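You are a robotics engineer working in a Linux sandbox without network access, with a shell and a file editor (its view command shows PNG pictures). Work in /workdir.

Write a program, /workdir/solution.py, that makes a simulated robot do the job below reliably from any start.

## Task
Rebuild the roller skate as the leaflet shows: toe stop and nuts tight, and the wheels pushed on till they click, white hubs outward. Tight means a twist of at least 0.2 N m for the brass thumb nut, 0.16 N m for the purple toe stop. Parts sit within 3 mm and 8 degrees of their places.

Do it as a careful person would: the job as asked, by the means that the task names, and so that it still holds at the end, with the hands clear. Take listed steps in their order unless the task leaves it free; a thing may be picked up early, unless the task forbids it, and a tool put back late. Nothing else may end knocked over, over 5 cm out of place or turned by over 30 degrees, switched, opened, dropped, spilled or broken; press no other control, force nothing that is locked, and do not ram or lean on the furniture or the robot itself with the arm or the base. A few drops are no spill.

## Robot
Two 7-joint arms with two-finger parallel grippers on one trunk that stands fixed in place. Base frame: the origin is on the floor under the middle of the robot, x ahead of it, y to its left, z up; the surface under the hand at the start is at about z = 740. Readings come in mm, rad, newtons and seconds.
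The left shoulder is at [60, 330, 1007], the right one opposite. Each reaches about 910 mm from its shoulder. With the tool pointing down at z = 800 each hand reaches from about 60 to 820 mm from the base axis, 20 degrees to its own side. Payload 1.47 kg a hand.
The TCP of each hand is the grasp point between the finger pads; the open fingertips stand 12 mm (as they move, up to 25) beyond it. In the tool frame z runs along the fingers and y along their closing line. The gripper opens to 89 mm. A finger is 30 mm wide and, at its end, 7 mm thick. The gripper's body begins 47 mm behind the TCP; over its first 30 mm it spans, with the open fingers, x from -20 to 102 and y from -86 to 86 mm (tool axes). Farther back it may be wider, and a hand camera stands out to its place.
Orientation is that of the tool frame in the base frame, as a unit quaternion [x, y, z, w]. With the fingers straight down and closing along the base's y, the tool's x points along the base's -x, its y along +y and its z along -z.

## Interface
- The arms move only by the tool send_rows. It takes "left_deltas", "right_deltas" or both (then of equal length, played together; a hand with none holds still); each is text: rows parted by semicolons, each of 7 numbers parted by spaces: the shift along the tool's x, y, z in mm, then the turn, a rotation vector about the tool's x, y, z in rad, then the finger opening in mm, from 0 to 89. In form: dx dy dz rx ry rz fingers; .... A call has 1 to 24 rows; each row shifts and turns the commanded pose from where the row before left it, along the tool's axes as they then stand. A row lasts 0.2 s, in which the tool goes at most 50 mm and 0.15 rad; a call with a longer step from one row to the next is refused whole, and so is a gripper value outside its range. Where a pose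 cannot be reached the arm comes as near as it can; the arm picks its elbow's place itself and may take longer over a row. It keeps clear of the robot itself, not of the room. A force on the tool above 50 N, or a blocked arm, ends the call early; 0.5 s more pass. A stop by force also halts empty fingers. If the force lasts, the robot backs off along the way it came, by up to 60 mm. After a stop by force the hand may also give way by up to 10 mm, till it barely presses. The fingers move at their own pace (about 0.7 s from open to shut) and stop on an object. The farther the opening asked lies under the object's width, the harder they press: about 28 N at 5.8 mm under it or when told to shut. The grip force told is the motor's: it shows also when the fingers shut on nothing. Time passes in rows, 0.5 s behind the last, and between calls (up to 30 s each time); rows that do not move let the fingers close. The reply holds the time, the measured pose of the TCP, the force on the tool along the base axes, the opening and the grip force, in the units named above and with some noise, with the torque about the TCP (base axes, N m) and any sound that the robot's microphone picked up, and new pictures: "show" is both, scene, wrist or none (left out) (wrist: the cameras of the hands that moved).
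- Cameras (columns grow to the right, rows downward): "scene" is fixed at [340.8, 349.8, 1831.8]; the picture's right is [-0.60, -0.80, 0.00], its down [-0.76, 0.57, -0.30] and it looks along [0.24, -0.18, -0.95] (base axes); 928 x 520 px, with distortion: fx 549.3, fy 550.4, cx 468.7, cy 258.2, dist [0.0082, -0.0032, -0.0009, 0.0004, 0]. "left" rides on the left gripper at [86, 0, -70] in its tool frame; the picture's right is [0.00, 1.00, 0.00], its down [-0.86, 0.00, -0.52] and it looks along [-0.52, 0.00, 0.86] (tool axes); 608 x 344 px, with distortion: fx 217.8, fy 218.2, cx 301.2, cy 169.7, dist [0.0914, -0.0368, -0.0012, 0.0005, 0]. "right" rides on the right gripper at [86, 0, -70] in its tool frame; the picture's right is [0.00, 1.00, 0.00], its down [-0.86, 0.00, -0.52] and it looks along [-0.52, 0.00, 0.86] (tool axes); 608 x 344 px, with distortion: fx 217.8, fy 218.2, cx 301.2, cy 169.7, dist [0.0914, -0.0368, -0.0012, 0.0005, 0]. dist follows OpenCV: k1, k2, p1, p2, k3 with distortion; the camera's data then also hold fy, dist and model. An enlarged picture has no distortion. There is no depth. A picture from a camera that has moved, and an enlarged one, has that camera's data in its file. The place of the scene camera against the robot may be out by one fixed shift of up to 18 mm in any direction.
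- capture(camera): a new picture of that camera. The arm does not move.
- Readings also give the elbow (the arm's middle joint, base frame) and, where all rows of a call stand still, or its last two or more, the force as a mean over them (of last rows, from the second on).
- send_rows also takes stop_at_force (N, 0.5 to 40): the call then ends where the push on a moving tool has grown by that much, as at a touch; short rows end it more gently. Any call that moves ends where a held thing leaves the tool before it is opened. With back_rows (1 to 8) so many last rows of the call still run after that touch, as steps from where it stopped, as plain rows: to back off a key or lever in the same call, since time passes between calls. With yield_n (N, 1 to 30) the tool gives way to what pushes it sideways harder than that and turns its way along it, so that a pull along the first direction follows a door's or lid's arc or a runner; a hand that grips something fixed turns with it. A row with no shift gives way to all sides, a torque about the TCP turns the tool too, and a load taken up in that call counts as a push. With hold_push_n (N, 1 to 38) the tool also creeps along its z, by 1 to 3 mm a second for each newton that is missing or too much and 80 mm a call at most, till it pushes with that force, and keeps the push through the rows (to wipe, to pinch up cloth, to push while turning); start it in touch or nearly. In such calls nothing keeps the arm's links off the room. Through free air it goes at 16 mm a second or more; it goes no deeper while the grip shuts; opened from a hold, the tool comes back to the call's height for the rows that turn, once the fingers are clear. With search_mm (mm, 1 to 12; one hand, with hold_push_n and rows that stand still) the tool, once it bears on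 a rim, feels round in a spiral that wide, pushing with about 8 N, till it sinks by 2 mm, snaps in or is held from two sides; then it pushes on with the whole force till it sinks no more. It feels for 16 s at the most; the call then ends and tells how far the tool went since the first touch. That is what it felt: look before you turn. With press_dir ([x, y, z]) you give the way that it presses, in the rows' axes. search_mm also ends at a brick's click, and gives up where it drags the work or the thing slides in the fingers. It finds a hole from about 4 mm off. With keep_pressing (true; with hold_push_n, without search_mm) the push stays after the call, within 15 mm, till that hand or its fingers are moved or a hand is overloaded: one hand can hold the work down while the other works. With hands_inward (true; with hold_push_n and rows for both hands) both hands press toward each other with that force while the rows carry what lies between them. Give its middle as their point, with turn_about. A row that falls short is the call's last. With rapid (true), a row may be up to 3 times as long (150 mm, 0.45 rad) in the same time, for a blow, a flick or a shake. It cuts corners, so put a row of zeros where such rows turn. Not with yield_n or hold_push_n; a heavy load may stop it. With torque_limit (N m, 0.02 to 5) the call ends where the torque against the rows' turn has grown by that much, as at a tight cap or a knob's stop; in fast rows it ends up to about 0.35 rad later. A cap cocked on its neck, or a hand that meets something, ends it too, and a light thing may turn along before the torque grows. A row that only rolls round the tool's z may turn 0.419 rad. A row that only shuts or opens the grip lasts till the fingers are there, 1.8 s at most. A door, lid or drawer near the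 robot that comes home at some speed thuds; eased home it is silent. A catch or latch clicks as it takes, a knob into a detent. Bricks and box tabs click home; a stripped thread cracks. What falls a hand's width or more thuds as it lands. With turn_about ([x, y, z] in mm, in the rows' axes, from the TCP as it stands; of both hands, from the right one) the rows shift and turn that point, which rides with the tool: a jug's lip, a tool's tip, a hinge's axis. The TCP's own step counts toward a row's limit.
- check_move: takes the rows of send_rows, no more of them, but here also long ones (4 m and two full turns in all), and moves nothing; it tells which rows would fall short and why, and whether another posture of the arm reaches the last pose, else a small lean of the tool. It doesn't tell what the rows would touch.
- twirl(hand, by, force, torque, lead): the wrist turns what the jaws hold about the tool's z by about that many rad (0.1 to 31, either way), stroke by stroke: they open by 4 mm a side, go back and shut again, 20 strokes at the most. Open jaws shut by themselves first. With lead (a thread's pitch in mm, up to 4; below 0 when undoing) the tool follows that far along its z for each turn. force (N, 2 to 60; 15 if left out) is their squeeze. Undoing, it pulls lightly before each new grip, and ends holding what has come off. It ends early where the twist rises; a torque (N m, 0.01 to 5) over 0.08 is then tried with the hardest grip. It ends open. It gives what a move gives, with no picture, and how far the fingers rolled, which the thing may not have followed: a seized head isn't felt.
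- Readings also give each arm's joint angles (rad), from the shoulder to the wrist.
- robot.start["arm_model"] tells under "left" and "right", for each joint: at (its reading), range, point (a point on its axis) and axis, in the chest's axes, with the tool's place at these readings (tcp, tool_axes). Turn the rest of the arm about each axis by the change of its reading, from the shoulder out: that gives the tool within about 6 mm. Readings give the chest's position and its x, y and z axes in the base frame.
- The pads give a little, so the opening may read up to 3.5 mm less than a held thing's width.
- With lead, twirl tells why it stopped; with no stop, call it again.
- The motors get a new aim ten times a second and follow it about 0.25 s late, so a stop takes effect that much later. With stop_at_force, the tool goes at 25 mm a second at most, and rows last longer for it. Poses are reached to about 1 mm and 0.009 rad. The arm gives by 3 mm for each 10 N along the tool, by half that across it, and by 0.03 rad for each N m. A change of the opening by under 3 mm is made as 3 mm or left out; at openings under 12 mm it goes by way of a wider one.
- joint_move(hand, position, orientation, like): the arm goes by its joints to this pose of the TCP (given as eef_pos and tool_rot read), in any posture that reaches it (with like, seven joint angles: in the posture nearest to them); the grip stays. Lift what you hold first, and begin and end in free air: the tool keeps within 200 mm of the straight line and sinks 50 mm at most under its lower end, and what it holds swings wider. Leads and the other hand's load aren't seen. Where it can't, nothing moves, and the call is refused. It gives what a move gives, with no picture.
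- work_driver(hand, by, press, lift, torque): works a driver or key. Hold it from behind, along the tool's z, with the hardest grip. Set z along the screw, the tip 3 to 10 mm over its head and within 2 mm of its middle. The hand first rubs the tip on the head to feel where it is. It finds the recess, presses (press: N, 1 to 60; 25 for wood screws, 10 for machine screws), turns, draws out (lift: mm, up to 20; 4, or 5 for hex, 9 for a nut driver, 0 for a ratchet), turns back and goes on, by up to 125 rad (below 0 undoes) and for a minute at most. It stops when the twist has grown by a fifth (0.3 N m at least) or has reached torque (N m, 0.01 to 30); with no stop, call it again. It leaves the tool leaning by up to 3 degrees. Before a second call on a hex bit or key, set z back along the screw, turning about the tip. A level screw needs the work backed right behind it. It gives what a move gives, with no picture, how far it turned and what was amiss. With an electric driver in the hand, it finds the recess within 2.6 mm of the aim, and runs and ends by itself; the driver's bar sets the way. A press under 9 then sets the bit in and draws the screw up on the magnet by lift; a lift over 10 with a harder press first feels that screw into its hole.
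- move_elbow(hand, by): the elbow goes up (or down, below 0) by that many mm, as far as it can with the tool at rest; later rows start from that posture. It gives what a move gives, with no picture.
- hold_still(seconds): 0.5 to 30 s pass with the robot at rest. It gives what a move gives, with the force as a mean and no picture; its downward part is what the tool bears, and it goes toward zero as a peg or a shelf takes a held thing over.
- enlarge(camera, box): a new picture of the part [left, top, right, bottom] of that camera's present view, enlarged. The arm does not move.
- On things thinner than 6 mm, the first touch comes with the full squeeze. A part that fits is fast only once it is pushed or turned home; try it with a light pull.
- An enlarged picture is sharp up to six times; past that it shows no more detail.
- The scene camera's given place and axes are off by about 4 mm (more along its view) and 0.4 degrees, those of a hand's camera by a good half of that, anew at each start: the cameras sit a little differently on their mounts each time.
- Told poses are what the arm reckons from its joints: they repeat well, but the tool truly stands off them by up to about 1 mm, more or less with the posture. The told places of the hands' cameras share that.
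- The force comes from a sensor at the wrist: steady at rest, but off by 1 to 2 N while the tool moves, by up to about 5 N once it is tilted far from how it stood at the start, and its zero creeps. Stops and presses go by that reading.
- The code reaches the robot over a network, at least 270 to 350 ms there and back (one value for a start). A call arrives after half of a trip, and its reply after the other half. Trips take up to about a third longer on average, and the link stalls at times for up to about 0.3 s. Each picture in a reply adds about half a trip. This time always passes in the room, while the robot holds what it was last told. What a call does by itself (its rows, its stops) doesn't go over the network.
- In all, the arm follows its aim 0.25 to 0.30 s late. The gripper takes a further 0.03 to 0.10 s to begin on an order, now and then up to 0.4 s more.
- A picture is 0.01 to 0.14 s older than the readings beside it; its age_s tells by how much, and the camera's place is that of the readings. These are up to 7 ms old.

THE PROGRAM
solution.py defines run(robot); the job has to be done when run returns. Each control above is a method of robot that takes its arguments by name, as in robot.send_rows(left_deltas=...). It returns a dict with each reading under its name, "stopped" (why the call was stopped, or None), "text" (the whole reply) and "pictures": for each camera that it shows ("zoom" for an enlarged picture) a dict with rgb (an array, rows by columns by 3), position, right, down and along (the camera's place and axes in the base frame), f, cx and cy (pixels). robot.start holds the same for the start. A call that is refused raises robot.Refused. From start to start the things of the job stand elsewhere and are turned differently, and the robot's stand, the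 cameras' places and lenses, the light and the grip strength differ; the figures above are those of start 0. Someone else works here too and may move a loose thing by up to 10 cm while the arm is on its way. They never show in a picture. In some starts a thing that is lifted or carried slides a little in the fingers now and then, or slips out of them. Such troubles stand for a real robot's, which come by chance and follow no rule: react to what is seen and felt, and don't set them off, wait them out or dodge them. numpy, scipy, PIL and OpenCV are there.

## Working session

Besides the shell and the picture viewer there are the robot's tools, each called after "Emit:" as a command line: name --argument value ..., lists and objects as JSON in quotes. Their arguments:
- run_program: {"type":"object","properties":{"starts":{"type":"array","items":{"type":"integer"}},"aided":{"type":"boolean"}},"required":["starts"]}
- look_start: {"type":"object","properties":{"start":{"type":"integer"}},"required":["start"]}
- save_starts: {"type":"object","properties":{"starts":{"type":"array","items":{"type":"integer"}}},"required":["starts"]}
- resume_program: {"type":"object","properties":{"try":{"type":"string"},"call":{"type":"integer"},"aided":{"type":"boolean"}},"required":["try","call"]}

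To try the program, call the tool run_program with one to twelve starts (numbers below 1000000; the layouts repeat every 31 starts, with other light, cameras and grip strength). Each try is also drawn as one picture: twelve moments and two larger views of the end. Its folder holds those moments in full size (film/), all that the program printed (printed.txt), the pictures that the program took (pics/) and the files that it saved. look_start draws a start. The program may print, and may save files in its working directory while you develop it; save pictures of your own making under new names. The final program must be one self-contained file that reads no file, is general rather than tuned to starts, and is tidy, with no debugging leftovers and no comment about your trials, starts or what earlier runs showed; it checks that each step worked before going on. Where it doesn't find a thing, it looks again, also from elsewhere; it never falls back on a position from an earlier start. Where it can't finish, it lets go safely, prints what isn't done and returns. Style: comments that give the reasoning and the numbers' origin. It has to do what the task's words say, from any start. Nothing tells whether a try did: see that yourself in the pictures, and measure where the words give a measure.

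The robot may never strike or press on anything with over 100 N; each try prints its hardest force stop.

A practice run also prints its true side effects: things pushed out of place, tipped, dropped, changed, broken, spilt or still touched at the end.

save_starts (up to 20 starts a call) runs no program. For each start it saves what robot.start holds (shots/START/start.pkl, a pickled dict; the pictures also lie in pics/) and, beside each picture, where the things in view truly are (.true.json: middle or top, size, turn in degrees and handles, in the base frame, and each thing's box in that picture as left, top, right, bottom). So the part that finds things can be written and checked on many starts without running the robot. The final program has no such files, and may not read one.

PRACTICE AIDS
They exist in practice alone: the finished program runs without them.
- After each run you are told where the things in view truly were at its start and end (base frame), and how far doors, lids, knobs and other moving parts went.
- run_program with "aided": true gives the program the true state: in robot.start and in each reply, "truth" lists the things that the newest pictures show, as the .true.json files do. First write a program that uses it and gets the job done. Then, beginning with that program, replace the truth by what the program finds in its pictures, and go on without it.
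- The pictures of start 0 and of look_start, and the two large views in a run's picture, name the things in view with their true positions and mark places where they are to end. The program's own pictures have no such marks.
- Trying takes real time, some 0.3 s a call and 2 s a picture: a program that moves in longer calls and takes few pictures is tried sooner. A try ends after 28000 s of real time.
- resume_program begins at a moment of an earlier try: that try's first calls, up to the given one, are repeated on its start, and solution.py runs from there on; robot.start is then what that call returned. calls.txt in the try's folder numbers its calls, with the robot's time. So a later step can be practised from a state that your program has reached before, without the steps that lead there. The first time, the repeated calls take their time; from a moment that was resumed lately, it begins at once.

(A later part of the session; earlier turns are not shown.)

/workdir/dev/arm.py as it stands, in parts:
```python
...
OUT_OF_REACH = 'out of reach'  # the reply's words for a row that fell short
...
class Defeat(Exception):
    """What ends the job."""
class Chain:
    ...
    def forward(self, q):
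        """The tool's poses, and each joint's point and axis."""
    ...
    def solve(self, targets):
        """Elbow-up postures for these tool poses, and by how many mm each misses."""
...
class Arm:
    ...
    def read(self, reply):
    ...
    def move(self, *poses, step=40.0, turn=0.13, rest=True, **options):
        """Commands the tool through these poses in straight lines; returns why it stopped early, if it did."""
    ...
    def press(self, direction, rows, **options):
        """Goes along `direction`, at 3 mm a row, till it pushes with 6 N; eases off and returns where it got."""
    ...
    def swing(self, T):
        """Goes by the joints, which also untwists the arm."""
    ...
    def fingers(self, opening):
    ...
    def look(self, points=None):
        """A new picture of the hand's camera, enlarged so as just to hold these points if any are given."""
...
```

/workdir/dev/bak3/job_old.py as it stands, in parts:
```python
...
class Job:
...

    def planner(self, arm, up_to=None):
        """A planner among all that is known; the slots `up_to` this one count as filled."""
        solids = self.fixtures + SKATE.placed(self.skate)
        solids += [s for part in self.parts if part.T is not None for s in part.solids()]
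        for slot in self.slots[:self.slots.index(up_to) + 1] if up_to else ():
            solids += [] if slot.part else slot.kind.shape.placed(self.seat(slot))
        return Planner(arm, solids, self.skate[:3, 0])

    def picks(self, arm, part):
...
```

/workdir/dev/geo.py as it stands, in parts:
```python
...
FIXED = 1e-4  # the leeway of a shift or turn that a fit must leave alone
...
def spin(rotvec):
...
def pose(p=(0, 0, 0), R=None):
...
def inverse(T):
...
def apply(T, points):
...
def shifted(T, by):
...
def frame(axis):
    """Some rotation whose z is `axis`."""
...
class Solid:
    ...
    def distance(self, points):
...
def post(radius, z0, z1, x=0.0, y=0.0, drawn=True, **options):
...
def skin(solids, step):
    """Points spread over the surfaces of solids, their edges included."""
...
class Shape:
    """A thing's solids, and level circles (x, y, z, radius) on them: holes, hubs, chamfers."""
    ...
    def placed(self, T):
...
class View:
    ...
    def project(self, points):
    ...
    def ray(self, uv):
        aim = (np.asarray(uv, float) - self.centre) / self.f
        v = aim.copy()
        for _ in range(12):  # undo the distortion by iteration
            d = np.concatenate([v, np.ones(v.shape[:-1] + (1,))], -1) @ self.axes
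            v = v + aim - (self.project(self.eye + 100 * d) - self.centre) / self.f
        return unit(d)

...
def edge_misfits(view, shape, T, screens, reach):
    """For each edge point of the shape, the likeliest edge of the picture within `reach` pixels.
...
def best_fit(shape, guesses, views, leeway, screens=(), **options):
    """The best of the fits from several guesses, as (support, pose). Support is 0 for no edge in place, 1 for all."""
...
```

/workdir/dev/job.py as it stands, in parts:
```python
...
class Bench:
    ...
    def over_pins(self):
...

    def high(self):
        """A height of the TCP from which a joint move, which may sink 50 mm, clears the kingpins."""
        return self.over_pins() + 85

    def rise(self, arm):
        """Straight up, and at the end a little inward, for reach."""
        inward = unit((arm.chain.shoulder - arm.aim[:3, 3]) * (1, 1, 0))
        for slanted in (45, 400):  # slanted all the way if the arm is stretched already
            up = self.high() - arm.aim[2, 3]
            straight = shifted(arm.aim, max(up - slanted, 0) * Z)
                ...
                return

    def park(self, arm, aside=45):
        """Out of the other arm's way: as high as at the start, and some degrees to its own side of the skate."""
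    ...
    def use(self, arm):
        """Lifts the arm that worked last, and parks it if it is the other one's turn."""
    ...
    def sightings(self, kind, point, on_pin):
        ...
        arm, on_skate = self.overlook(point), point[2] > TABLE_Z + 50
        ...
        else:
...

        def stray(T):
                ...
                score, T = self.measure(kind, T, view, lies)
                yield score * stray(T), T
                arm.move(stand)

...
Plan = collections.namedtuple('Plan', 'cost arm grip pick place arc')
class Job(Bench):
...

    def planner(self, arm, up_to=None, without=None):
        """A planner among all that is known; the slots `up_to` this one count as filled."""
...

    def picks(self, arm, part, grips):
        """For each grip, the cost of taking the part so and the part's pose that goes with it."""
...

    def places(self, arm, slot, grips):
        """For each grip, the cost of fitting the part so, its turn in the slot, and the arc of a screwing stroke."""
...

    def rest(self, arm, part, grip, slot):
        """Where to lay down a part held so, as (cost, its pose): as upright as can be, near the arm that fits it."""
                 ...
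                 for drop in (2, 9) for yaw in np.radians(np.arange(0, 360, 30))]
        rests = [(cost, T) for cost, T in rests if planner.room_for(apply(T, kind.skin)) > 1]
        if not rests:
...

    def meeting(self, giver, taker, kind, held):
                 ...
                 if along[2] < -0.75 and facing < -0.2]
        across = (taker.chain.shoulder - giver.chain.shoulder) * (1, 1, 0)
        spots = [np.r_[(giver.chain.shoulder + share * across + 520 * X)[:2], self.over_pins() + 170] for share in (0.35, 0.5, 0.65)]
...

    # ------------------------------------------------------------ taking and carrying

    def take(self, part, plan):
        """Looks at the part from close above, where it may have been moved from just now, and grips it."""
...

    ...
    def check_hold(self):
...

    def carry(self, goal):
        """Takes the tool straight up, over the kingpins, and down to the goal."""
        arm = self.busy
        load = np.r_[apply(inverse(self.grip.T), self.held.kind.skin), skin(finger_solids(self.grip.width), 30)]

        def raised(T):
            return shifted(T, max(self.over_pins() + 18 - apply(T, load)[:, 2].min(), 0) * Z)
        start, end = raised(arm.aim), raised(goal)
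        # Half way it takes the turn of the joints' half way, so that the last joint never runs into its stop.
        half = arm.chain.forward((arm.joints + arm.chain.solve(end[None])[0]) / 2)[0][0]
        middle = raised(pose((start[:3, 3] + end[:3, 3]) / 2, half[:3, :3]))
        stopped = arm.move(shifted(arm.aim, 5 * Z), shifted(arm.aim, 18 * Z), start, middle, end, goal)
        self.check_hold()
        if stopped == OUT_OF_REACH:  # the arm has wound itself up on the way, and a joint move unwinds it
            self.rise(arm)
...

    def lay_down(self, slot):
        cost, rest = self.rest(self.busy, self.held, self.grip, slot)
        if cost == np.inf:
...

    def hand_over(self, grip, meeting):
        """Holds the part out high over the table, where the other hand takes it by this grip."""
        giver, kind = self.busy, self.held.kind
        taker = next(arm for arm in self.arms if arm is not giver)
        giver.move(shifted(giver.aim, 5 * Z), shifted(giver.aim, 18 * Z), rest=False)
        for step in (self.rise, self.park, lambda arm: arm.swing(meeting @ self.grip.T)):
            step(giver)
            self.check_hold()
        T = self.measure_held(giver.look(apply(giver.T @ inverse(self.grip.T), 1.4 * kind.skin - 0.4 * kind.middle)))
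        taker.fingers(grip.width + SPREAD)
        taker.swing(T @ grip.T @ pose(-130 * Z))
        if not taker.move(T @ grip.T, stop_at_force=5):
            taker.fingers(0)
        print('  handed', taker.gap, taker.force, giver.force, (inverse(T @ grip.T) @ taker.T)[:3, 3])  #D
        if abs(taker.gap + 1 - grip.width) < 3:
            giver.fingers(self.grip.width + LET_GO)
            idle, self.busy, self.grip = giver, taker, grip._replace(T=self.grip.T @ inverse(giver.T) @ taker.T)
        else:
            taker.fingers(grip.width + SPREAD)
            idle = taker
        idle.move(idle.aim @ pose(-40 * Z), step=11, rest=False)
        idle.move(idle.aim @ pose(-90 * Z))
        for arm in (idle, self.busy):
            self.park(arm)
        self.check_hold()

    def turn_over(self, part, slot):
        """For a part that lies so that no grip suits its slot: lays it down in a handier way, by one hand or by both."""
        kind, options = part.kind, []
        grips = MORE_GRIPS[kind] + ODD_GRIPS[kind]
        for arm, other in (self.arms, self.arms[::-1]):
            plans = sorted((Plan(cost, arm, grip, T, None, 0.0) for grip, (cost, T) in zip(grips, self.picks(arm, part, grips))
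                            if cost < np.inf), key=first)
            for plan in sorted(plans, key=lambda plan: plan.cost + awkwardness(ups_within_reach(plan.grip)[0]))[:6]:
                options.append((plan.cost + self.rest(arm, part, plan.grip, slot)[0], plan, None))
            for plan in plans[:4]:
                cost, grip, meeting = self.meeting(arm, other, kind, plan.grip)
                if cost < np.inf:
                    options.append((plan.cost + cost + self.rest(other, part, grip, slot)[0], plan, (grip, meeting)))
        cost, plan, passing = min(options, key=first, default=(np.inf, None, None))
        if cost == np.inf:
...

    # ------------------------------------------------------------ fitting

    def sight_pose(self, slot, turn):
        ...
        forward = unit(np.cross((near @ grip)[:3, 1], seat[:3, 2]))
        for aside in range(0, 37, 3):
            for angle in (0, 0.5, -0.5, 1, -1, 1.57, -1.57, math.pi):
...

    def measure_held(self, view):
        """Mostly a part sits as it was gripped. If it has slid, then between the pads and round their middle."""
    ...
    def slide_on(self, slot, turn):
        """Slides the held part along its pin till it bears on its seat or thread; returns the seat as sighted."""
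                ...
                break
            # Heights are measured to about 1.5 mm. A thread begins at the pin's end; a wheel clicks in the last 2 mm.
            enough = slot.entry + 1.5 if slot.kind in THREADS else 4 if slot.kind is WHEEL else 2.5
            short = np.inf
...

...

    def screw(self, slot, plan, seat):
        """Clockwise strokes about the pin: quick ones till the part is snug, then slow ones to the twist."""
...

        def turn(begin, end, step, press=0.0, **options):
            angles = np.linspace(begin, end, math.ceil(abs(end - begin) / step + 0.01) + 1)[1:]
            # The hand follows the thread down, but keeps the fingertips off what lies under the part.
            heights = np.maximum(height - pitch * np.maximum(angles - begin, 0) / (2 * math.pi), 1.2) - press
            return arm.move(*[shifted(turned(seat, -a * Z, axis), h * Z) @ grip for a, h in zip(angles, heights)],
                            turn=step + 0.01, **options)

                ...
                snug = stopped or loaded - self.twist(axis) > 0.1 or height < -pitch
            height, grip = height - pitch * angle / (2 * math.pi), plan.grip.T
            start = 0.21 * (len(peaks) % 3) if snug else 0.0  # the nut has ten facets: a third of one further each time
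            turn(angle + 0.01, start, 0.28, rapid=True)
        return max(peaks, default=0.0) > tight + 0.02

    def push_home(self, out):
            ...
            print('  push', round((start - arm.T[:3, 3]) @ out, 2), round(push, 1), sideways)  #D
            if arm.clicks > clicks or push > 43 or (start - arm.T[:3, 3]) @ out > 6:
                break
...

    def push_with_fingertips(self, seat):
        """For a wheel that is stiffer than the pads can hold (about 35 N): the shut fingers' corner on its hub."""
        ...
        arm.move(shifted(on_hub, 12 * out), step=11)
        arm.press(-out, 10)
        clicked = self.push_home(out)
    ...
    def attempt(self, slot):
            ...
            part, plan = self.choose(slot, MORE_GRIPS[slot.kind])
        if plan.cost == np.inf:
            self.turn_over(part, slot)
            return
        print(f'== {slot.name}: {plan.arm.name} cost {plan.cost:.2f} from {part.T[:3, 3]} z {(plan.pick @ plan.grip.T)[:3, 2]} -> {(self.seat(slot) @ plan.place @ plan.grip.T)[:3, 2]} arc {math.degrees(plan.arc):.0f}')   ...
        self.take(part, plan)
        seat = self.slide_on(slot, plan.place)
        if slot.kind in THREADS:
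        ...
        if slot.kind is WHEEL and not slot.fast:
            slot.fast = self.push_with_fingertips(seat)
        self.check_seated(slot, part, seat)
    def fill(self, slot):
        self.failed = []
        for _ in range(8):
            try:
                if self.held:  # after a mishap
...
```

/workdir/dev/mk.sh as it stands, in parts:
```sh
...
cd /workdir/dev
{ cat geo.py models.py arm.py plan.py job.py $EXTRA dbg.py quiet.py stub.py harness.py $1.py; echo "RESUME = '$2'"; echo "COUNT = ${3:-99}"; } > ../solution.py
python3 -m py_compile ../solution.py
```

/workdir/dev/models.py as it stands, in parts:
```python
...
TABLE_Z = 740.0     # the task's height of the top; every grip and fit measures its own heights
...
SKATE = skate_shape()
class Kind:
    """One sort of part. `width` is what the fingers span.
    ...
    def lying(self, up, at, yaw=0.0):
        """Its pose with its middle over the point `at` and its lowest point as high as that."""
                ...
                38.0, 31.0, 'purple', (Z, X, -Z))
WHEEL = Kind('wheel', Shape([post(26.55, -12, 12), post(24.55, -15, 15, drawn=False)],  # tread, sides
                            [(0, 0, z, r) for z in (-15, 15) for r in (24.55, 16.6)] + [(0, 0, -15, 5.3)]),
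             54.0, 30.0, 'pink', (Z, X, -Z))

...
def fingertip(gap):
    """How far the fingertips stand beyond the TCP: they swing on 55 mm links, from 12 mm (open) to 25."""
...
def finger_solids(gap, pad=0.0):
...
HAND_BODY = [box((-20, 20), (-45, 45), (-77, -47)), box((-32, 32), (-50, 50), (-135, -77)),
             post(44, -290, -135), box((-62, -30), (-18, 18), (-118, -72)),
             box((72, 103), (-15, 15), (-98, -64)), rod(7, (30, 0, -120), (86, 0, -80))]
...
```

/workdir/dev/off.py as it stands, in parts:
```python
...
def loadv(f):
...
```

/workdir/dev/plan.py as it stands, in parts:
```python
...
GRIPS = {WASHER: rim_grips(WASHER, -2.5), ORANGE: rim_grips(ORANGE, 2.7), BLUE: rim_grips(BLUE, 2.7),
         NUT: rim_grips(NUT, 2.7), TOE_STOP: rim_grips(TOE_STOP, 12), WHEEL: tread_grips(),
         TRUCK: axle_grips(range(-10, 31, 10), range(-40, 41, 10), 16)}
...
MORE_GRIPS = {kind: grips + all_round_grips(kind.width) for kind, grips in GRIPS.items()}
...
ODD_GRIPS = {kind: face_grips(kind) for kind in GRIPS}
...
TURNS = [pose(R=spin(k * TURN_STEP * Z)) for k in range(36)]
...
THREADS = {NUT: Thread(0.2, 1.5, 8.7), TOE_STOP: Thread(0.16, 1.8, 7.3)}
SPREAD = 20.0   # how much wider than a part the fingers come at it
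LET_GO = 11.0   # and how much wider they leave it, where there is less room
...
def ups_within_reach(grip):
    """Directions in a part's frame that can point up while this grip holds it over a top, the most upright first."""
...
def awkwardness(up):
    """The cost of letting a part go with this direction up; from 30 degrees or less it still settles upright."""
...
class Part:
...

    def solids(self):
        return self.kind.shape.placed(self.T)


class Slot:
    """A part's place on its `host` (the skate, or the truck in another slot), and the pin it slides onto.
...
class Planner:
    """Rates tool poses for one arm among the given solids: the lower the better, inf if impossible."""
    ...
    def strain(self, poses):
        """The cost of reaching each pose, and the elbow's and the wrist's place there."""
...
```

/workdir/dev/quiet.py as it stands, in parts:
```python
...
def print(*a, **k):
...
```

View /tmp/a.png

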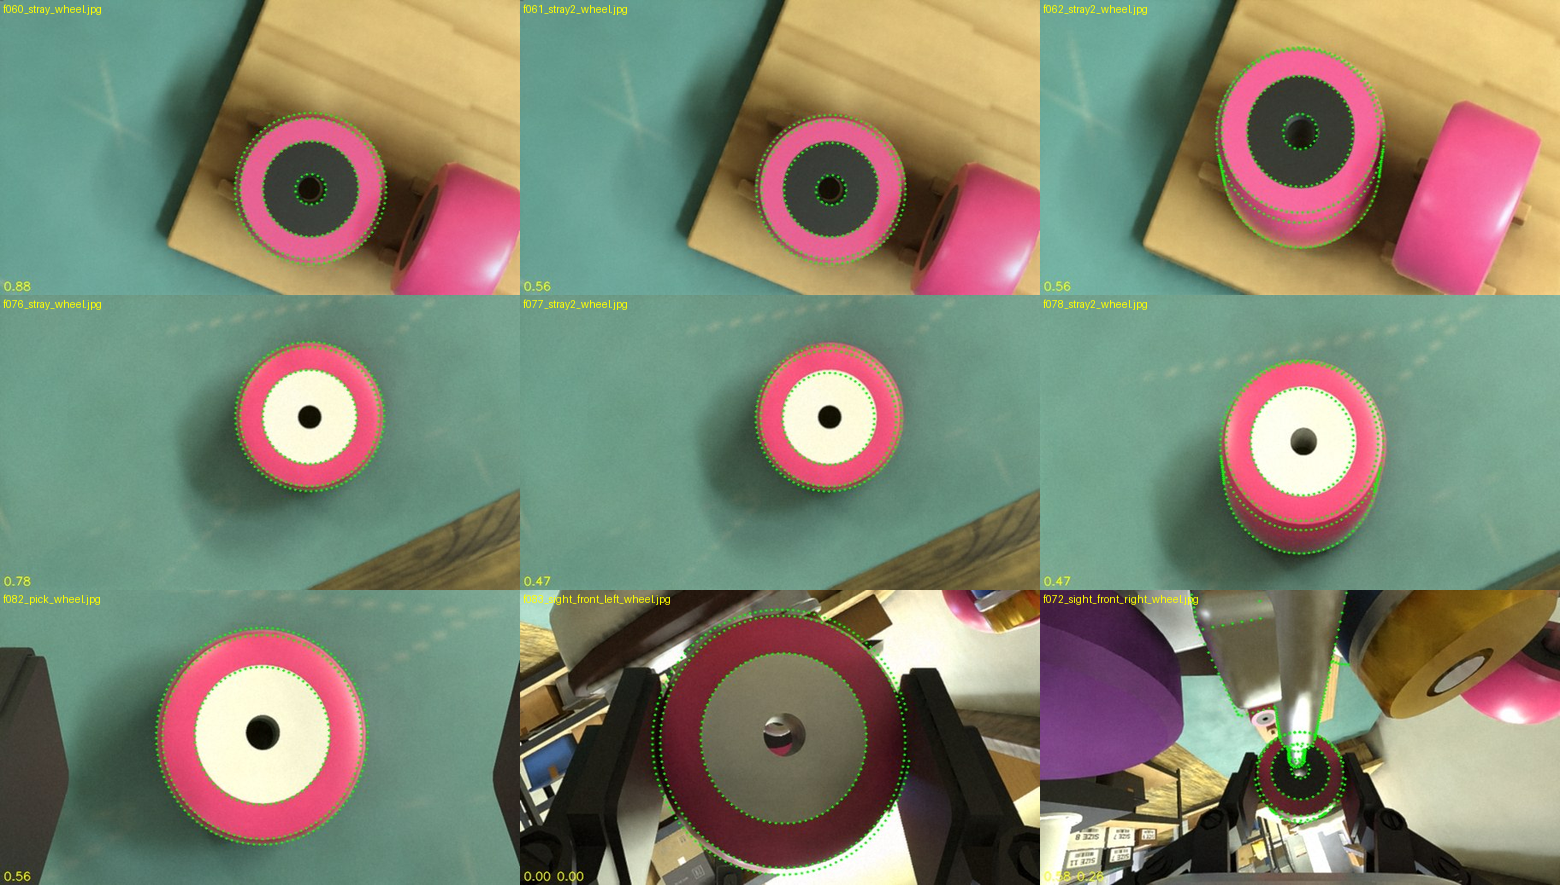

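```bash
cd /workdir/dev; cat off.py; cat > t36.py <<'E'
from off import *
import glob
R='/workdir/runs/032_start13/'
def V(n): return loadv(glob.glob(R+f'v{n:03d}_*')[0])
def sc(shape,T,views,lee):
    s,T=best_fit(shape,[shifted(T,h*Z) for h in (-2,0,2)],views,lee,pull=10)
    return s,T
for pair in ((61,62),(66,67),(77,78),(80,81),(88,89),(101,102) ):
    try: (a,Ta),(b,Tb)=V(pair[0]),V(pair[1])
    except Exception as e: print(e); continue
    T=pose(Ta[0][:3,3])
    print(pair,T[:3,3], a.eye, b.eye)
    for name,rs,z in (('hub',np.arange(16,18,0.1),15),('bore',np.arange(3.5,5,0.1),15)):
        res=[(sc(Shape([],[(0,0,z,r)]),T,[a,b],(3,3,3,FIXED,FIXED,FIXED)),r) for r in rs]
        (s,U),r=max(res,key=lambda q:q[0][0]); print('  ',name,round(r,2),round(s,2),U[:3,3]+z*Z)
E
python3 t36.py
```

```text
import sys,glob,json,re,time
from PIL import Image
src=''.join(open(f'/workdir/dev/{n}.py').read() for n in 'geo models arm plan job dbg stub harness'.split()); exec(src)
m=open('/workdir/dev/meas.py').read(); exec(m[m.index('def pic'):m.index('def tool_axes')]); exec(m[m.index('def pfit'):])
class R: Refused=Exception
def loadv(f):
    rgb,eye,axes,fo,c,dist,scr,poses=pickle.load(open(f,'rb'))[:8]
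    v=View(dict(rgb=rgb,f=fo[0],fy=fo[1],cx=c[0],cy=c[1],dist=dist),pose(eye,axes.T),[Solid(*s) for s in scr])
    if scr:
        gap=np.linalg.norm(scr[0][0][:3,3]-scr[4][0][:3,3])-7.5; v.gap=gap
        v.T=scr[0][0]@inverse(finger_solids(gap,0.8)[0].T)
    return v,poses
def kind_of(f):
    return [k for k in KINDS.values() if k.name.replace(' ','_') in f][0]
(61, 62) [641.97 -30.38 771.6 ] [ 642.97  -21.92 1144.28] [ 512.27 -104.52 1144.38]
   hub 16.9 0.93 [642.29 -30.26 785.39]
   bore 4.7 0.76 [641.8  -30.79 784.83]
(66, 67) [ 641.02 -141.04  765.12] [ 651.36  -84.86 1143.78] [ 499.87 -191.56 1143.88]
   hub 16.9 0.82 [ 641.36 -141.08  779.13]
   bore 4.7 0.75 [ 640.91 -141.54  778.44]
(77, 78) [520.63 110.41 755.07] [ 521.32  110.73 1143.83] [ 390.42  184.43 1143.73]
   hub 17.1 0.96 [521.03 109.72 768.84]
   bore 4.2 0.95 [521.06 109.69 768.87]
(80, 81) [521.43 109.73 756.43] [ 520.32  111.23 1143.43] [ 380.12  161.53 1143.83]
   hub 17.1 0.97 [520.77 110.04 769.16]
   bore 4.1 0.96 [520.77 110.02 769.25]
(88, 89) [519.41 108.66 755.12] [ 520.13  111.53 1144.33] [ 379.43  158.93 1143.63]
   hub 17.1 0.95 [520.03 108.19 769.65]
   bore 4.1 0.94 [519.96 108.23 770.07]
(101, 102) [519.71 108.92 763.47] [ 521.42  110.53 1144.23] [ 521.42  110.53 1144.23]
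   hub 16.6 0.97 [519.59 109.14 780.34]
   bore 4.0 0.99 [519.57 109.13 776.31]
```

```bash
cd /workdir/dev; cat > t37.py <<'E'
from off import *
import glob
R='/workdir/runs/032_start13/'
def V(n): return loadv(glob.glob(R+f'v{n:03d}_*')[0])
data=[]
for pair in ((61,62),(66,67),(77,78),(80,81),(88,89),(91,92)):
    (a,Ta),(b,Tb)=V(pair[0]),V(pair[1])
    s,U=best_fit(Shape([],[(0,0,15,17)]),[pose(Ta[0][:3,3]+h*Z) for h in (-2,0,2)],[a,b],(3,3,3,FIXED,FIXED,FIXED),pull=10)
    data.append(([a,b],U))
def sup(shape):
    w=np.concatenate([np.array(edge_misfits(v,shape,U,(),2.5)[3:]) for vs,U in data for v in vs],1)
    return w[0]@w[1]/w[1].sum()
for drawn in (True,'outline'):
  res=sorted(((round(sup(Shape([post(r,-h,h,drawn=drawn),post(24,-15,15,drawn=False)])),3),round(r,2),h) for r in np.arange(26.2,27.3,0.15) for h in (9,10,11,11.5,12,12.5,13,14)),reverse=True)
  print(drawn,res[:6])
print(sorted(((round(sup(Shape([post(26.8,-11,11,drawn=False)],[(0,0,15,r)])),3),round(r,2)) for r in np.arange(22,26.3,0.15)),reverse=True)[:6])
ims=[]
for (vs,U) in (data[0],data[2]):
    v=vs[1]; uv=v.project(U[:3,3]).astype(int); ims.append(cv2.resize(v.rgb[max(uv[1]-130,0):uv[1]+130,uv[0]-130:uv[0]+130],(700,700),interpolation=cv2.INTER_CUBIC))
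cv2.imwrite('/tmp/a.png',np.hstack(ims)[...,::-1])
E
python3 t37.py
```

```text
True [(np.float64(0.726), np.float64(27.1), 11), (np.float64(0.709), np.float64(26.95), 11.5), (np.float64(0.698), np.float64(27.1), 11.5), (np.float64(0.693), np.float64(27.25), 10), (np.float64(0.693), np.float64(26.95), 11), (np.float64(0.686), np.float64(26.95), 12)]
outline [(np.float64(0.84), np.float64(27.1), 11), (np.float64(0.826), np.float64(26.95), 11.5), (np.float64(0.808), np.float64(27.1), 11.5), (np.float64(0.805), np.float64(26.95), 11), (np.float64(0.801), np.float64(26.95), 12), (np.float64(0.794), np.float64(27.25), 10)]
[(np.float64(0.636), np.float64(25.45)), (np.float64(0.633), np.float64(25.3)), (np.float64(0.598), np.float64(25.6)), (np.float64(0.576), np.float64(25.15)), (np.float64(0.526), np.float64(25.75)), (np.float64(0.479), np.float64(25.0))]
```

View /tmp/a.png

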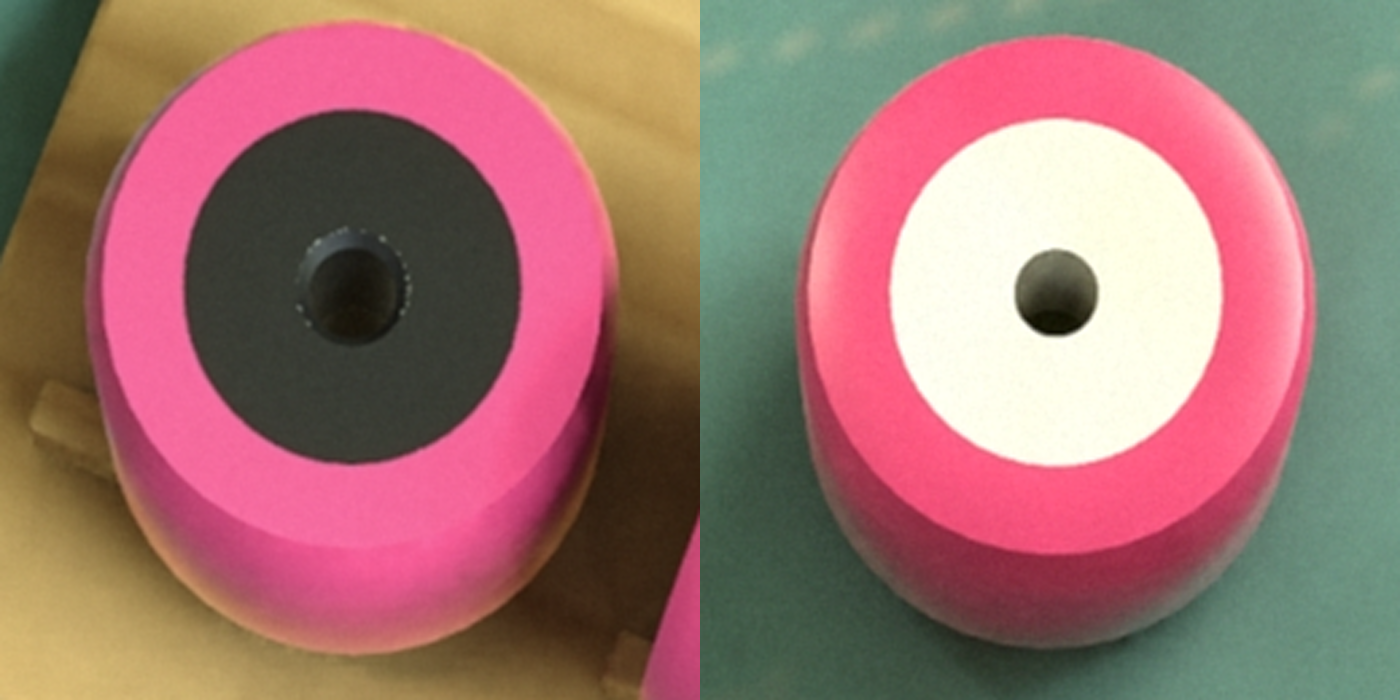

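```bash
cd /workdir/dev; cat > t38.py <<'E'
from off import *
import glob
def mk(r,h,side,hub,drawn,bore=True):
    return Shape([post(r,-h,h,drawn=drawn),post(side,-15,15,drawn=False)],[(0,0,z,q) for z in (-15,15) for q in (side,hub)]+[(0,0,-15,5.4)]+[(0,0,15,4.1)]*bore)
M={'old':WHEEL.shape,'new':mk(27,11.5,25.3,17,True),'out':mk(27,11.5,25.3,17,'outline'),'out25':mk(26.9,11.8,25.0,17,'outline')}
for tag in ('pick_wheel','sight*wheel','seated*wheel'):
    fs=[f for s in (10,12,14,15) for f in sorted(glob.glob(f'/workdir/runs/032_start{s}/v*_{tag}.pkl'))]
    out={k:[] for k in M}
    for f in fs:
        v,P=loadv(f)
        if not P: continue
        for k,sh in M.items():
            s,T=best_fit(sh,[P[0]],[v],(3,3,3,0.01,0.01,0.01))
            out[k].append((s,np.linalg.norm(T[:3,3]-v.eye)-np.linalg.norm(P[0][:3,3]-v.eye),T[2,3]))
    for k in M: a=np.array(out[k]); print(tag,k,a.mean(0),a.std(0),a[:,0].min())
E
python3 t38.py
```

```text
pick_wheel old [  0.54  -0.02 780.98] [0.09 0.47 1.94] 0.18723961976211317
pick_wheel new [  0.56   3.3  777.8 ] [0.1  0.63 1.78] 0.1844157601998874
pick_wheel out [  0.63   3.29 777.81] [0.11 0.62 1.78] 0.21690959405053623
pick_wheel out25 [  0.64   2.57 778.5 ] [0.11 0.57 1.68] 0.21650644139967173
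sight*wheel old [  0.65   0.39 942.54] [0.05 0.53 1.62] 0.5079459259837483
sight*wheel new [  0.66   2.09 941.63] [0.04 0.49 1.74] 0.562586955515712
sight*wheel out [  0.74   2.13 941.6 ] [0.06 0.47 1.75] 0.562586955515712
sight*wheel out25 [  0.74   1.61 941.88] [0.08 0.38 1.7 ] 0.5128473476206946
seated*wheel old [  0.45  -0.32 943.21] [0.07 0.51 1.02] 0.23839687626610095
seated*wheel new [  0.44   1.46 942.05] [0.11 1.19 1.28] 0.20532188708081028
seated*wheel out [  0.51   1.43 942.04] [0.1  1.26 1.26] 0.25940655189040074
seated*wheel out25 [  0.51   1.11 942.28] [0.08 0.92 1.19] 0.27142066731953185
```

```bash
cd /workdir/dev; mkdir -p bak4; cp geo.py models.py arm.py plan.py job.py bak4/; python3 - <<'E'
def sub(f, old, new):
    s=open(f).read(); assert s.count(old)==1, (f, old[:60], s.count(old)); open(f,'w').write(s.replace(old,new))
def between(f, a, b, new):
    s=open(f).read(); i=s.index(a); j=s.index(b,i); open(f,'w').write(s[:i]+new+s[j:])

between('models.py', "WHEEL = Kind(", "             54.0, 30.0", """WHEEL = Kind('wheel', Shape([post(26.85, -11.8, 11.8, drawn='outline'), post(25.1, -15, 15, drawn=False)],  # tread, sides
                            [(0, 0, z, r) for z in (-15, 15) for r in (25.1, 17)] + [(0, 0, -15, 5.4), (0, 0, 15, 4.1)]),
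""")

# plausibility of a sighting
sub('job.py', """    def high(self):""", """    def solids(self):
        \"\"\"The solids of all things whose places are known.\"\"\"
        return self.fixtures + SKATE.placed(self.skate) + [s for p in self.parts if p.T is not None for s in p.solids()]

    def high(self):""")
sub('job.py', """                yield score * stray(T), T
""", """                room = min(solid.distance(apply(T, kind.skin)).min() for solid in self.solids())
                print('  room', round(room, 1), stray(T))  #D
                if stray(T) and abs(room) < 6:  # a real part neither floats nor sinks into things
                    yield score, T
""")
between('job.py', "    def planner(self, arm", "    def picks(self", """    def planner(self, arm, up_to=None):
        \"\"\"A planner among all that is known; the slots `up_to` this one count as filled.\"\"\"
        solids = self.solids()
        for slot in self.slots[:self.slots.index(up_to) + 1] if up_to else ():
            solids += [] if slot.part else slot.kind.shape.placed(self.seat(slot))
        return Planner(arm, solids, self.skate[:3, 0])

""")
between('job.py', "    def rest(self, arm", "        rests = [(cost, T) for cost, T in rests if", """    def rest(self, arm, grip, slot):
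        \"\"\"Where to lay down a part held so, as (cost, its pose): as upright as can be, near the arm that fits it.\"\"\"
        kind, planner = slot.kind, self.planner(arm)
        slot.fitter = slot.fitter or min(self.arms, key=lambda a: min(map(first, self.places(a, slot, GRIPS[kind]))))
        spots = [(0, apply(board, (-48, y, 0))) for board in self.boards for y in (-70, 70)]  # a free strip
        spots.append((3, apply(self.skate, (-200, 0, TABLE_Z - self.skate[2, 3]))))  # in easy reach, but near the edge
        rests = [(cost + awkwardness(up) + drop / 3 + 2 * (np.linalg.norm(spot - slot.fitter.chain.shoulder) / 550) ** 4,
                  kind.lying(up, spot + drop * Z, yaw)) for up in ups_within_reach(grip)[:4] for cost, spot in spots
                 for drop in (2, 9) for yaw in np.radians(np.arange(0, 360, 30))]
""")
between('job.py', "        across = (taker.chain.shoulder - giver.chain.shoulder)", "    # ------------------------------------------------------------ taking", """        # It is passed over the table, in line with the kit, where the farther arm has the shortest way.
        spots = sorted(apply(self.skate, [(-60, y, 0) for y in range(-480, 481, 80)]),
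                       key=lambda spot: max(np.linalg.norm(spot - arm.chain.shoulder) for arm in self.arms))[:3]
        across, best = frame(taker.chain.shoulder - giver.chain.shoulder), (np.inf, None, None)
        for own, grip in sorted(grips, key=first)[:4]:
            hands = [(giver, held.T), (taker, grip.T)]
            hands += [(arm, T @ pose(-130 * Z)) for arm, T in hands]
            points = np.concatenate([apply(T, hand[0][::9]) for _, T in hands])
            line_up = frame(held.T[:3, 2] - grip.T[:3, 2]).T  # the line from wrist to wrist lies about across the robot
            poses = np.array([self.raised(pose(spot, spin(yaw * Z) @ across @ turn[:3, :3] @ line_up), points)
                              for spot in spots for yaw in (-0.5, 0, 0.5) for turn in TURNS])
            costs = own + sum(self.planner(arm).strain(poses @ T)[0] for arm, T in hands) / 2
            costs += (poses[:, 2, 3] - self.over_pins()) / 60  # the lower, the less harm if it falls
            best = min(best, (costs.min(), grip, poses[costs.argmin()]), key=first)
        return best

""")
between('job.py', "    def carry(self, goal):", "        self.check_hold()\n        if stopped == OUT_OF_REACH", """    def carry(self, goal):
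        \"\"\"Takes the tool straight up, over the kingpins, and down to the goal.\"\"\"
        arm = self.busy
        load = np.r_[apply(inverse(self.grip.T), self.held.kind.skin), skin(finger_solids(self.grip.width) + HAND_BODY, 30)]
        start, end = self.raised(arm.aim, load), self.raised(goal, load)
        # On the way it takes the turns that the joints pass, so that the last joint never runs into its stop.
        turns = arm.chain.forward(np.linspace(arm.joints, arm.chain.solve(end[None])[0][0], 5))[0][:, :3, :3]
        way = [self.raised(pose(p, R), load) for p, R in zip(np.linspace(start[:3, 3], end[:3, 3], 5), turns)][1:-1]
        stopped = arm.move(shifted(arm.aim, 5 * Z), shifted(arm.aim, 18 * Z), start, *way, end, goal)
""")
sub('job.py', """    def rise(self, arm):""", """    def raised(self, T, points):
        \"\"\"The pose T, lifted if need be till these points of its frame clear the kingpins.\"\"\"
        return shifted(T, max(self.over_pins() + 18 - apply(T, points)[:, 2].min(), 0) * Z)

    def rise(self, arm):""")
sub('job.py', "self.rest(self.busy, self.held, self.grip, slot)", "self.rest(self.busy, self.grip, slot)")
between('job.py', "    def hand_over(self", "    # ------------------------------------------------------------ fitting", """    def hand_over(self, grip, meeting):
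        \"\"\"Holds the part out over the table, where the other hand takes it by this grip.\"\"\"
        giver, kind = self.busy, self.held.kind
        taker = next(arm for arm in self.arms if arm is not giver)
        self.carry(meeting @ self.grip.T)
        T = self.measure_held(giver.look(apply(giver.T @ inverse(self.grip.T), 1.4 * kind.skin - 0.4 * kind.middle)))
        ready = T @ grip.T @ pose(-130 * Z)
        taker.fingers(grip.width + SPREAD)
        taker.swing(shifted(ready, 70 * Z))
        taker.move(ready)
        if not taker.move(T @ grip.T, stop_at_force=5):
            taker.fingers(0)
        print('  handed', taker.gap, taker.force, giver.force, (inverse(T @ grip.T) @ taker.T)[:3, 3])  #D
        if abs(taker.gap + 1 - grip.width) < 3:
            giver.fingers(self.grip.width + LET_GO)
            idle, self.busy, self.grip = giver, taker, grip._replace(T=self.grip.T @ inverse(giver.T) @ taker.T)
        else:
            taker.fingers(grip.width + SPREAD)
            idle = taker
        idle.move(idle.aim @ pose(-40 * Z), step=11, rest=False)
        idle.move(idle.aim @ pose(-90 * Z), shifted(idle.aim @ pose(-90 * Z), 70 * Z))
        self.park(idle)
        self.check_hold()

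    def turn_over(self, part, slot):
        \"\"\"For a part that lies so that no grip suits its slot: lays it down in a handier way, by one hand or by both.

        If the second hand can fit it at once, it keeps it, and the plan for that is returned.
        \"\"\"
        kind, options = part.kind, []
        grips = MORE_GRIPS[kind] + ODD_GRIPS[kind]
        for arm, other in (self.arms, self.arms[::-1]):
            plans = sorted((Plan(cost, arm, grip, T, None, 0.0) for grip, (cost, T) in zip(grips, self.picks(arm, part, grips))
                            if cost < np.inf), key=first)
            for plan in sorted(plans, key=lambda plan: plan.cost + awkwardness(ups_within_reach(plan.grip)[0]))[:6]:
                options.append((plan.cost + self.rest(arm, plan.grip, slot)[0], plan, None, None))
            for plan in plans[:4]:
                cost, grip, meeting = self.meeting(arm, other, kind, plan.grip)
                if cost < np.inf:
                    options.append((plan.cost + cost + self.rest(other, grip, slot)[0], plan, (grip, meeting), None))
                    more, *place = self.places(other, slot, [grip])[0]
                    options.append((plan.cost + cost + more - 4, plan, (grip, meeting), Plan(more, other, grip, None, *place)))
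        cost, plan, passing, then = min(options, key=first, default=(np.inf, None, None, None))
        if cost == np.inf:
            raise Defeat(f'a {kind.name} lies where the fingers cannot get at it')
        print(f'== turn over {kind.name}: {plan.arm.name} cost {cost:.2f} w {plan.grip.width} z {(plan.pick @ plan.grip.T)[:3, 2]}', passing[1][:3, 3] if passing else '', 'fit' if then else '')  #D
        self.take(part, plan)
        if passing:
            self.hand_over(*passing)
        if then and self.busy is then.arm:
            return then
        return self.lay_down(slot)

""")
sub('job.py', "for aside in range(0, 37, 3):", "for aside in range(0, 61, 3):")
sub('job.py', "a wheel clicks in the last 2 mm.\n            enough = slot.entry + 1.5 if slot.kind in THREADS else 4 if", "a wheel gets stiff near its seat.\n            enough = slot.entry + 1.5 if slot.kind in THREADS else 7 if")
sub('job.py', "(start - arm.T[:3, 3]) @ out > 6:", "(start - arm.T[:3, 3]) @ out > 9:")
sub('job.py', """    def screw(self, slot, plan, seat):""", """    def feel_top(self, kind):
        \"\"\"The height of the top of a part between the open fingers, as the shut fingertips feel it.\"\"\"
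        arm = self.busy
        arm.move(shifted(arm.aim, (kind.height + 2) * Z), step=11)
        arm.fingers(0)
        top = apply(arm.press(-Z, 8), skin(finger_solids(0), 30))[:, 2].min()
        arm.move(shifted(arm.aim, 4 * Z))
        arm.fingers(kind.width + LET_GO)
        return top

    def screw(self, slot, plan, seat):""")
sub('job.py', """            # The hand follows the thread down, but keeps the fingertips off what lies under the part.
            heights = np.maximum(height - pitch * np.maximum(angles - begin, 0) / (2 * math.pi), 1.2) - press
""", """            # The hand follows the thread down, as far as that goes.
            heights = np.maximum(height - pitch * np.maximum(angles - begin, 0) / (2 * math.pi), 0) - press
""")
sub('job.py', """            height, grip = height - pitch * angle / (2 * math.pi), plan.grip.T
""", """            height -= pitch * angle / (2 * math.pi)
""")
sub('job.py', """            turn(angle + 0.01, start, 0.28, rapid=True)
""", """            first_stroke, grip = grip is not plan.grip.T, plan.grip.T
            turn(angle + 0.01, start, 0.28, rapid=True)
            if first_stroke:  # sight may be 2 mm out, too much for fingers that must be on the nut and off its washer
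                off = self.feel_top(kind) - kind.height / 2 - height - seat[2, 3]
                print('  top', round(off, 2))  #D
                seat = shifted(seat, np.clip(off, -3, 3) * Z)
                turn(start + 0.01, start, 0.28)
""")
between('job.py', "    def push_with_fingertips(self", "        arm.press(-out, 10)", """    def push_with_fingertips(self, slot):
        \"\"\"For a wheel that is stiffer than the pads can hold (about 35 N): the shut fingers' corner on its hub.\"\"\"
        seat, grips = self.seat(slot), GRIPS[WHEEL]
        _, arm, R = min(((cost + grip.cost, arm, (seat @ turn @ grip.T)[:3, :3]) for arm in self.arms
                         for grip, (cost, turn, _) in zip(grips, self.places(arm, slot, grips))), key=first)
        out = seat[:3, 2]
        ready = pose(apply(seat, (0, 0, WHEEL.height / 2 + 18)) - R @ (15, 0, fingertip(0)), R)
        self.use(arm)
        arm.fingers(0)
        arm.swing(shifted(ready, (self.high() - ready[2, 3]) * Z))
        arm.move(ready)
""")
sub('job.py', "arm.press(-out, 10)", "arm.press(-out, 12)")
sub('job.py', "slot.fast = self.push_with_fingertips(seat)", "slot.fast = self.push_with_fingertips(slot)")
sub('job.py', """        if plan.cost == np.inf:
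            self.turn_over(part, slot)
            return
""", """        if plan.cost < np.inf:
            print(f'== {slot.name}: {plan.arm.name} cost {plan.cost:.2f} from {part.T[:3, 3]} z {(plan.pick @ plan.grip.T)[:3, 2]} -> {(self.seat(slot) @ plan.place @ plan.grip.T)[:3, 2]} arc {math.degrees(plan.arc):.0f}')  #D
            self.take(part, plan)
        elif not (plan := self.turn_over(part, slot)):
            return
""")
s=open('job.py').read()
i=s.index("        print(f'== {slot.name}: {plan.arm.name} cost", s.index("elif not (plan :=")); j=s.index("        seat = self.slide_on(slot, plan.place)")
s=s[:i]+s[j:]
s=s.replace("for _ in range(8):\n            try:", "for _ in range(12):\n            try:")
open('job.py','w').write(s)
E
grep -n "def attempt" -A28 job.py | cut -c1-150; cat t32.py
```

```text
677:    def attempt(self, slot):
678-        for part in self.parts:
679-            if part.T is None:
680-                self.hunt(part, [self.seat(slot) @ pose(out * Z) for out in np.linspace(0, slot.entry, 4)])
681-        part, plan = self.choose(slot, GRIPS[slot.kind])
682-        if plan.cost > 20:
683-            part, plan = self.choose(slot, MORE_GRIPS[slot.kind])
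684-        if plan.cost < np.inf:
685-            print(f'== {slot.name}: {plan.arm.name} cost {plan.cost:.2f} from {part.T[:3, 3]} z {(plan.pick @ plan.grip.T)[:3, 2]} -> {(self.seat(
686-            self.take(part, plan)
687-        elif not (plan := self.turn_over(part, slot)):
688-            return
689-        seat = self.slide_on(slot, plan.place)
690-        if slot.kind in THREADS:
691-            slot.fast = self.screw(slot, plan, seat)
692-        elif slot.kind is WHEEL:
693-            slot.fast = self.push_home(seat[:3, 2])
694-        self.let_go(slot, seat)
695-        if slot.kind is WHEEL and not slot.fast:
696-            slot.fast = self.push_with_fingertips(slot)
697-        self.check_seated(slot, part, seat)
698-
699-    def fill(self, slot):
700-        self.failed = []
701-        for _ in range(12):
702-            try:
703-                if self.held:  # after a mishap
704-                    self.lay_down(slot)
705-                self.attempt(slot)
exec(open('/workdir/dev/off.py').read())
job=restore(R(),'/workdir/runs/022_start2/ck173.pkl' if os.path.exists('/workdir/runs/022_start2/ck173.pkl') else '/workdir/runs/024_start2/ck177.pkl',live=False)
class Stop(Exception): pass
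def take(part,plan): raise Stop
job.take=take
def test(kind,slot,up,at,yaw):
    part=[p for p in job.parts if p.kind is kind and not p.slot][-1]; old=part.T
    part.T=kind.lying(unit(up),np.array(at,float),yaw); t0=time.time()
    p,plan=job.choose(slot,MORE_GRIPS[kind]); print(kind.name,up,at,'direct',round(plan.cost,1),plan.arm.name,p is part,round(time.time()-t0,1)); t0=time.time()
    try: job.turn_over(part,slot)
    except Stop: pass
    except Defeat as e: print(e)
    print('   ',round(time.time()-t0,1)); part.T=old
S={s.name:s for s in job.slots}; print([s.name for s in job.slots if s.part][-1],[b[:3,3] for b in job.boards])
at=apply(job.boards[1],(-48,-30,0))
for yaw in (0.3,2): test(TRUCK,S['front truck'],(0.38,0,-0.92),at,yaw)
test(TRUCK,S['front truck'],(0.39,0.43,0.81),at,1)
test(WHEEL,job.slots[-1],-Z,at,0)
test(BLUE,S['rear blue cushion'],X,at,1)
test(BLUE,S['rear blue cushion'],Z,at,1)
```

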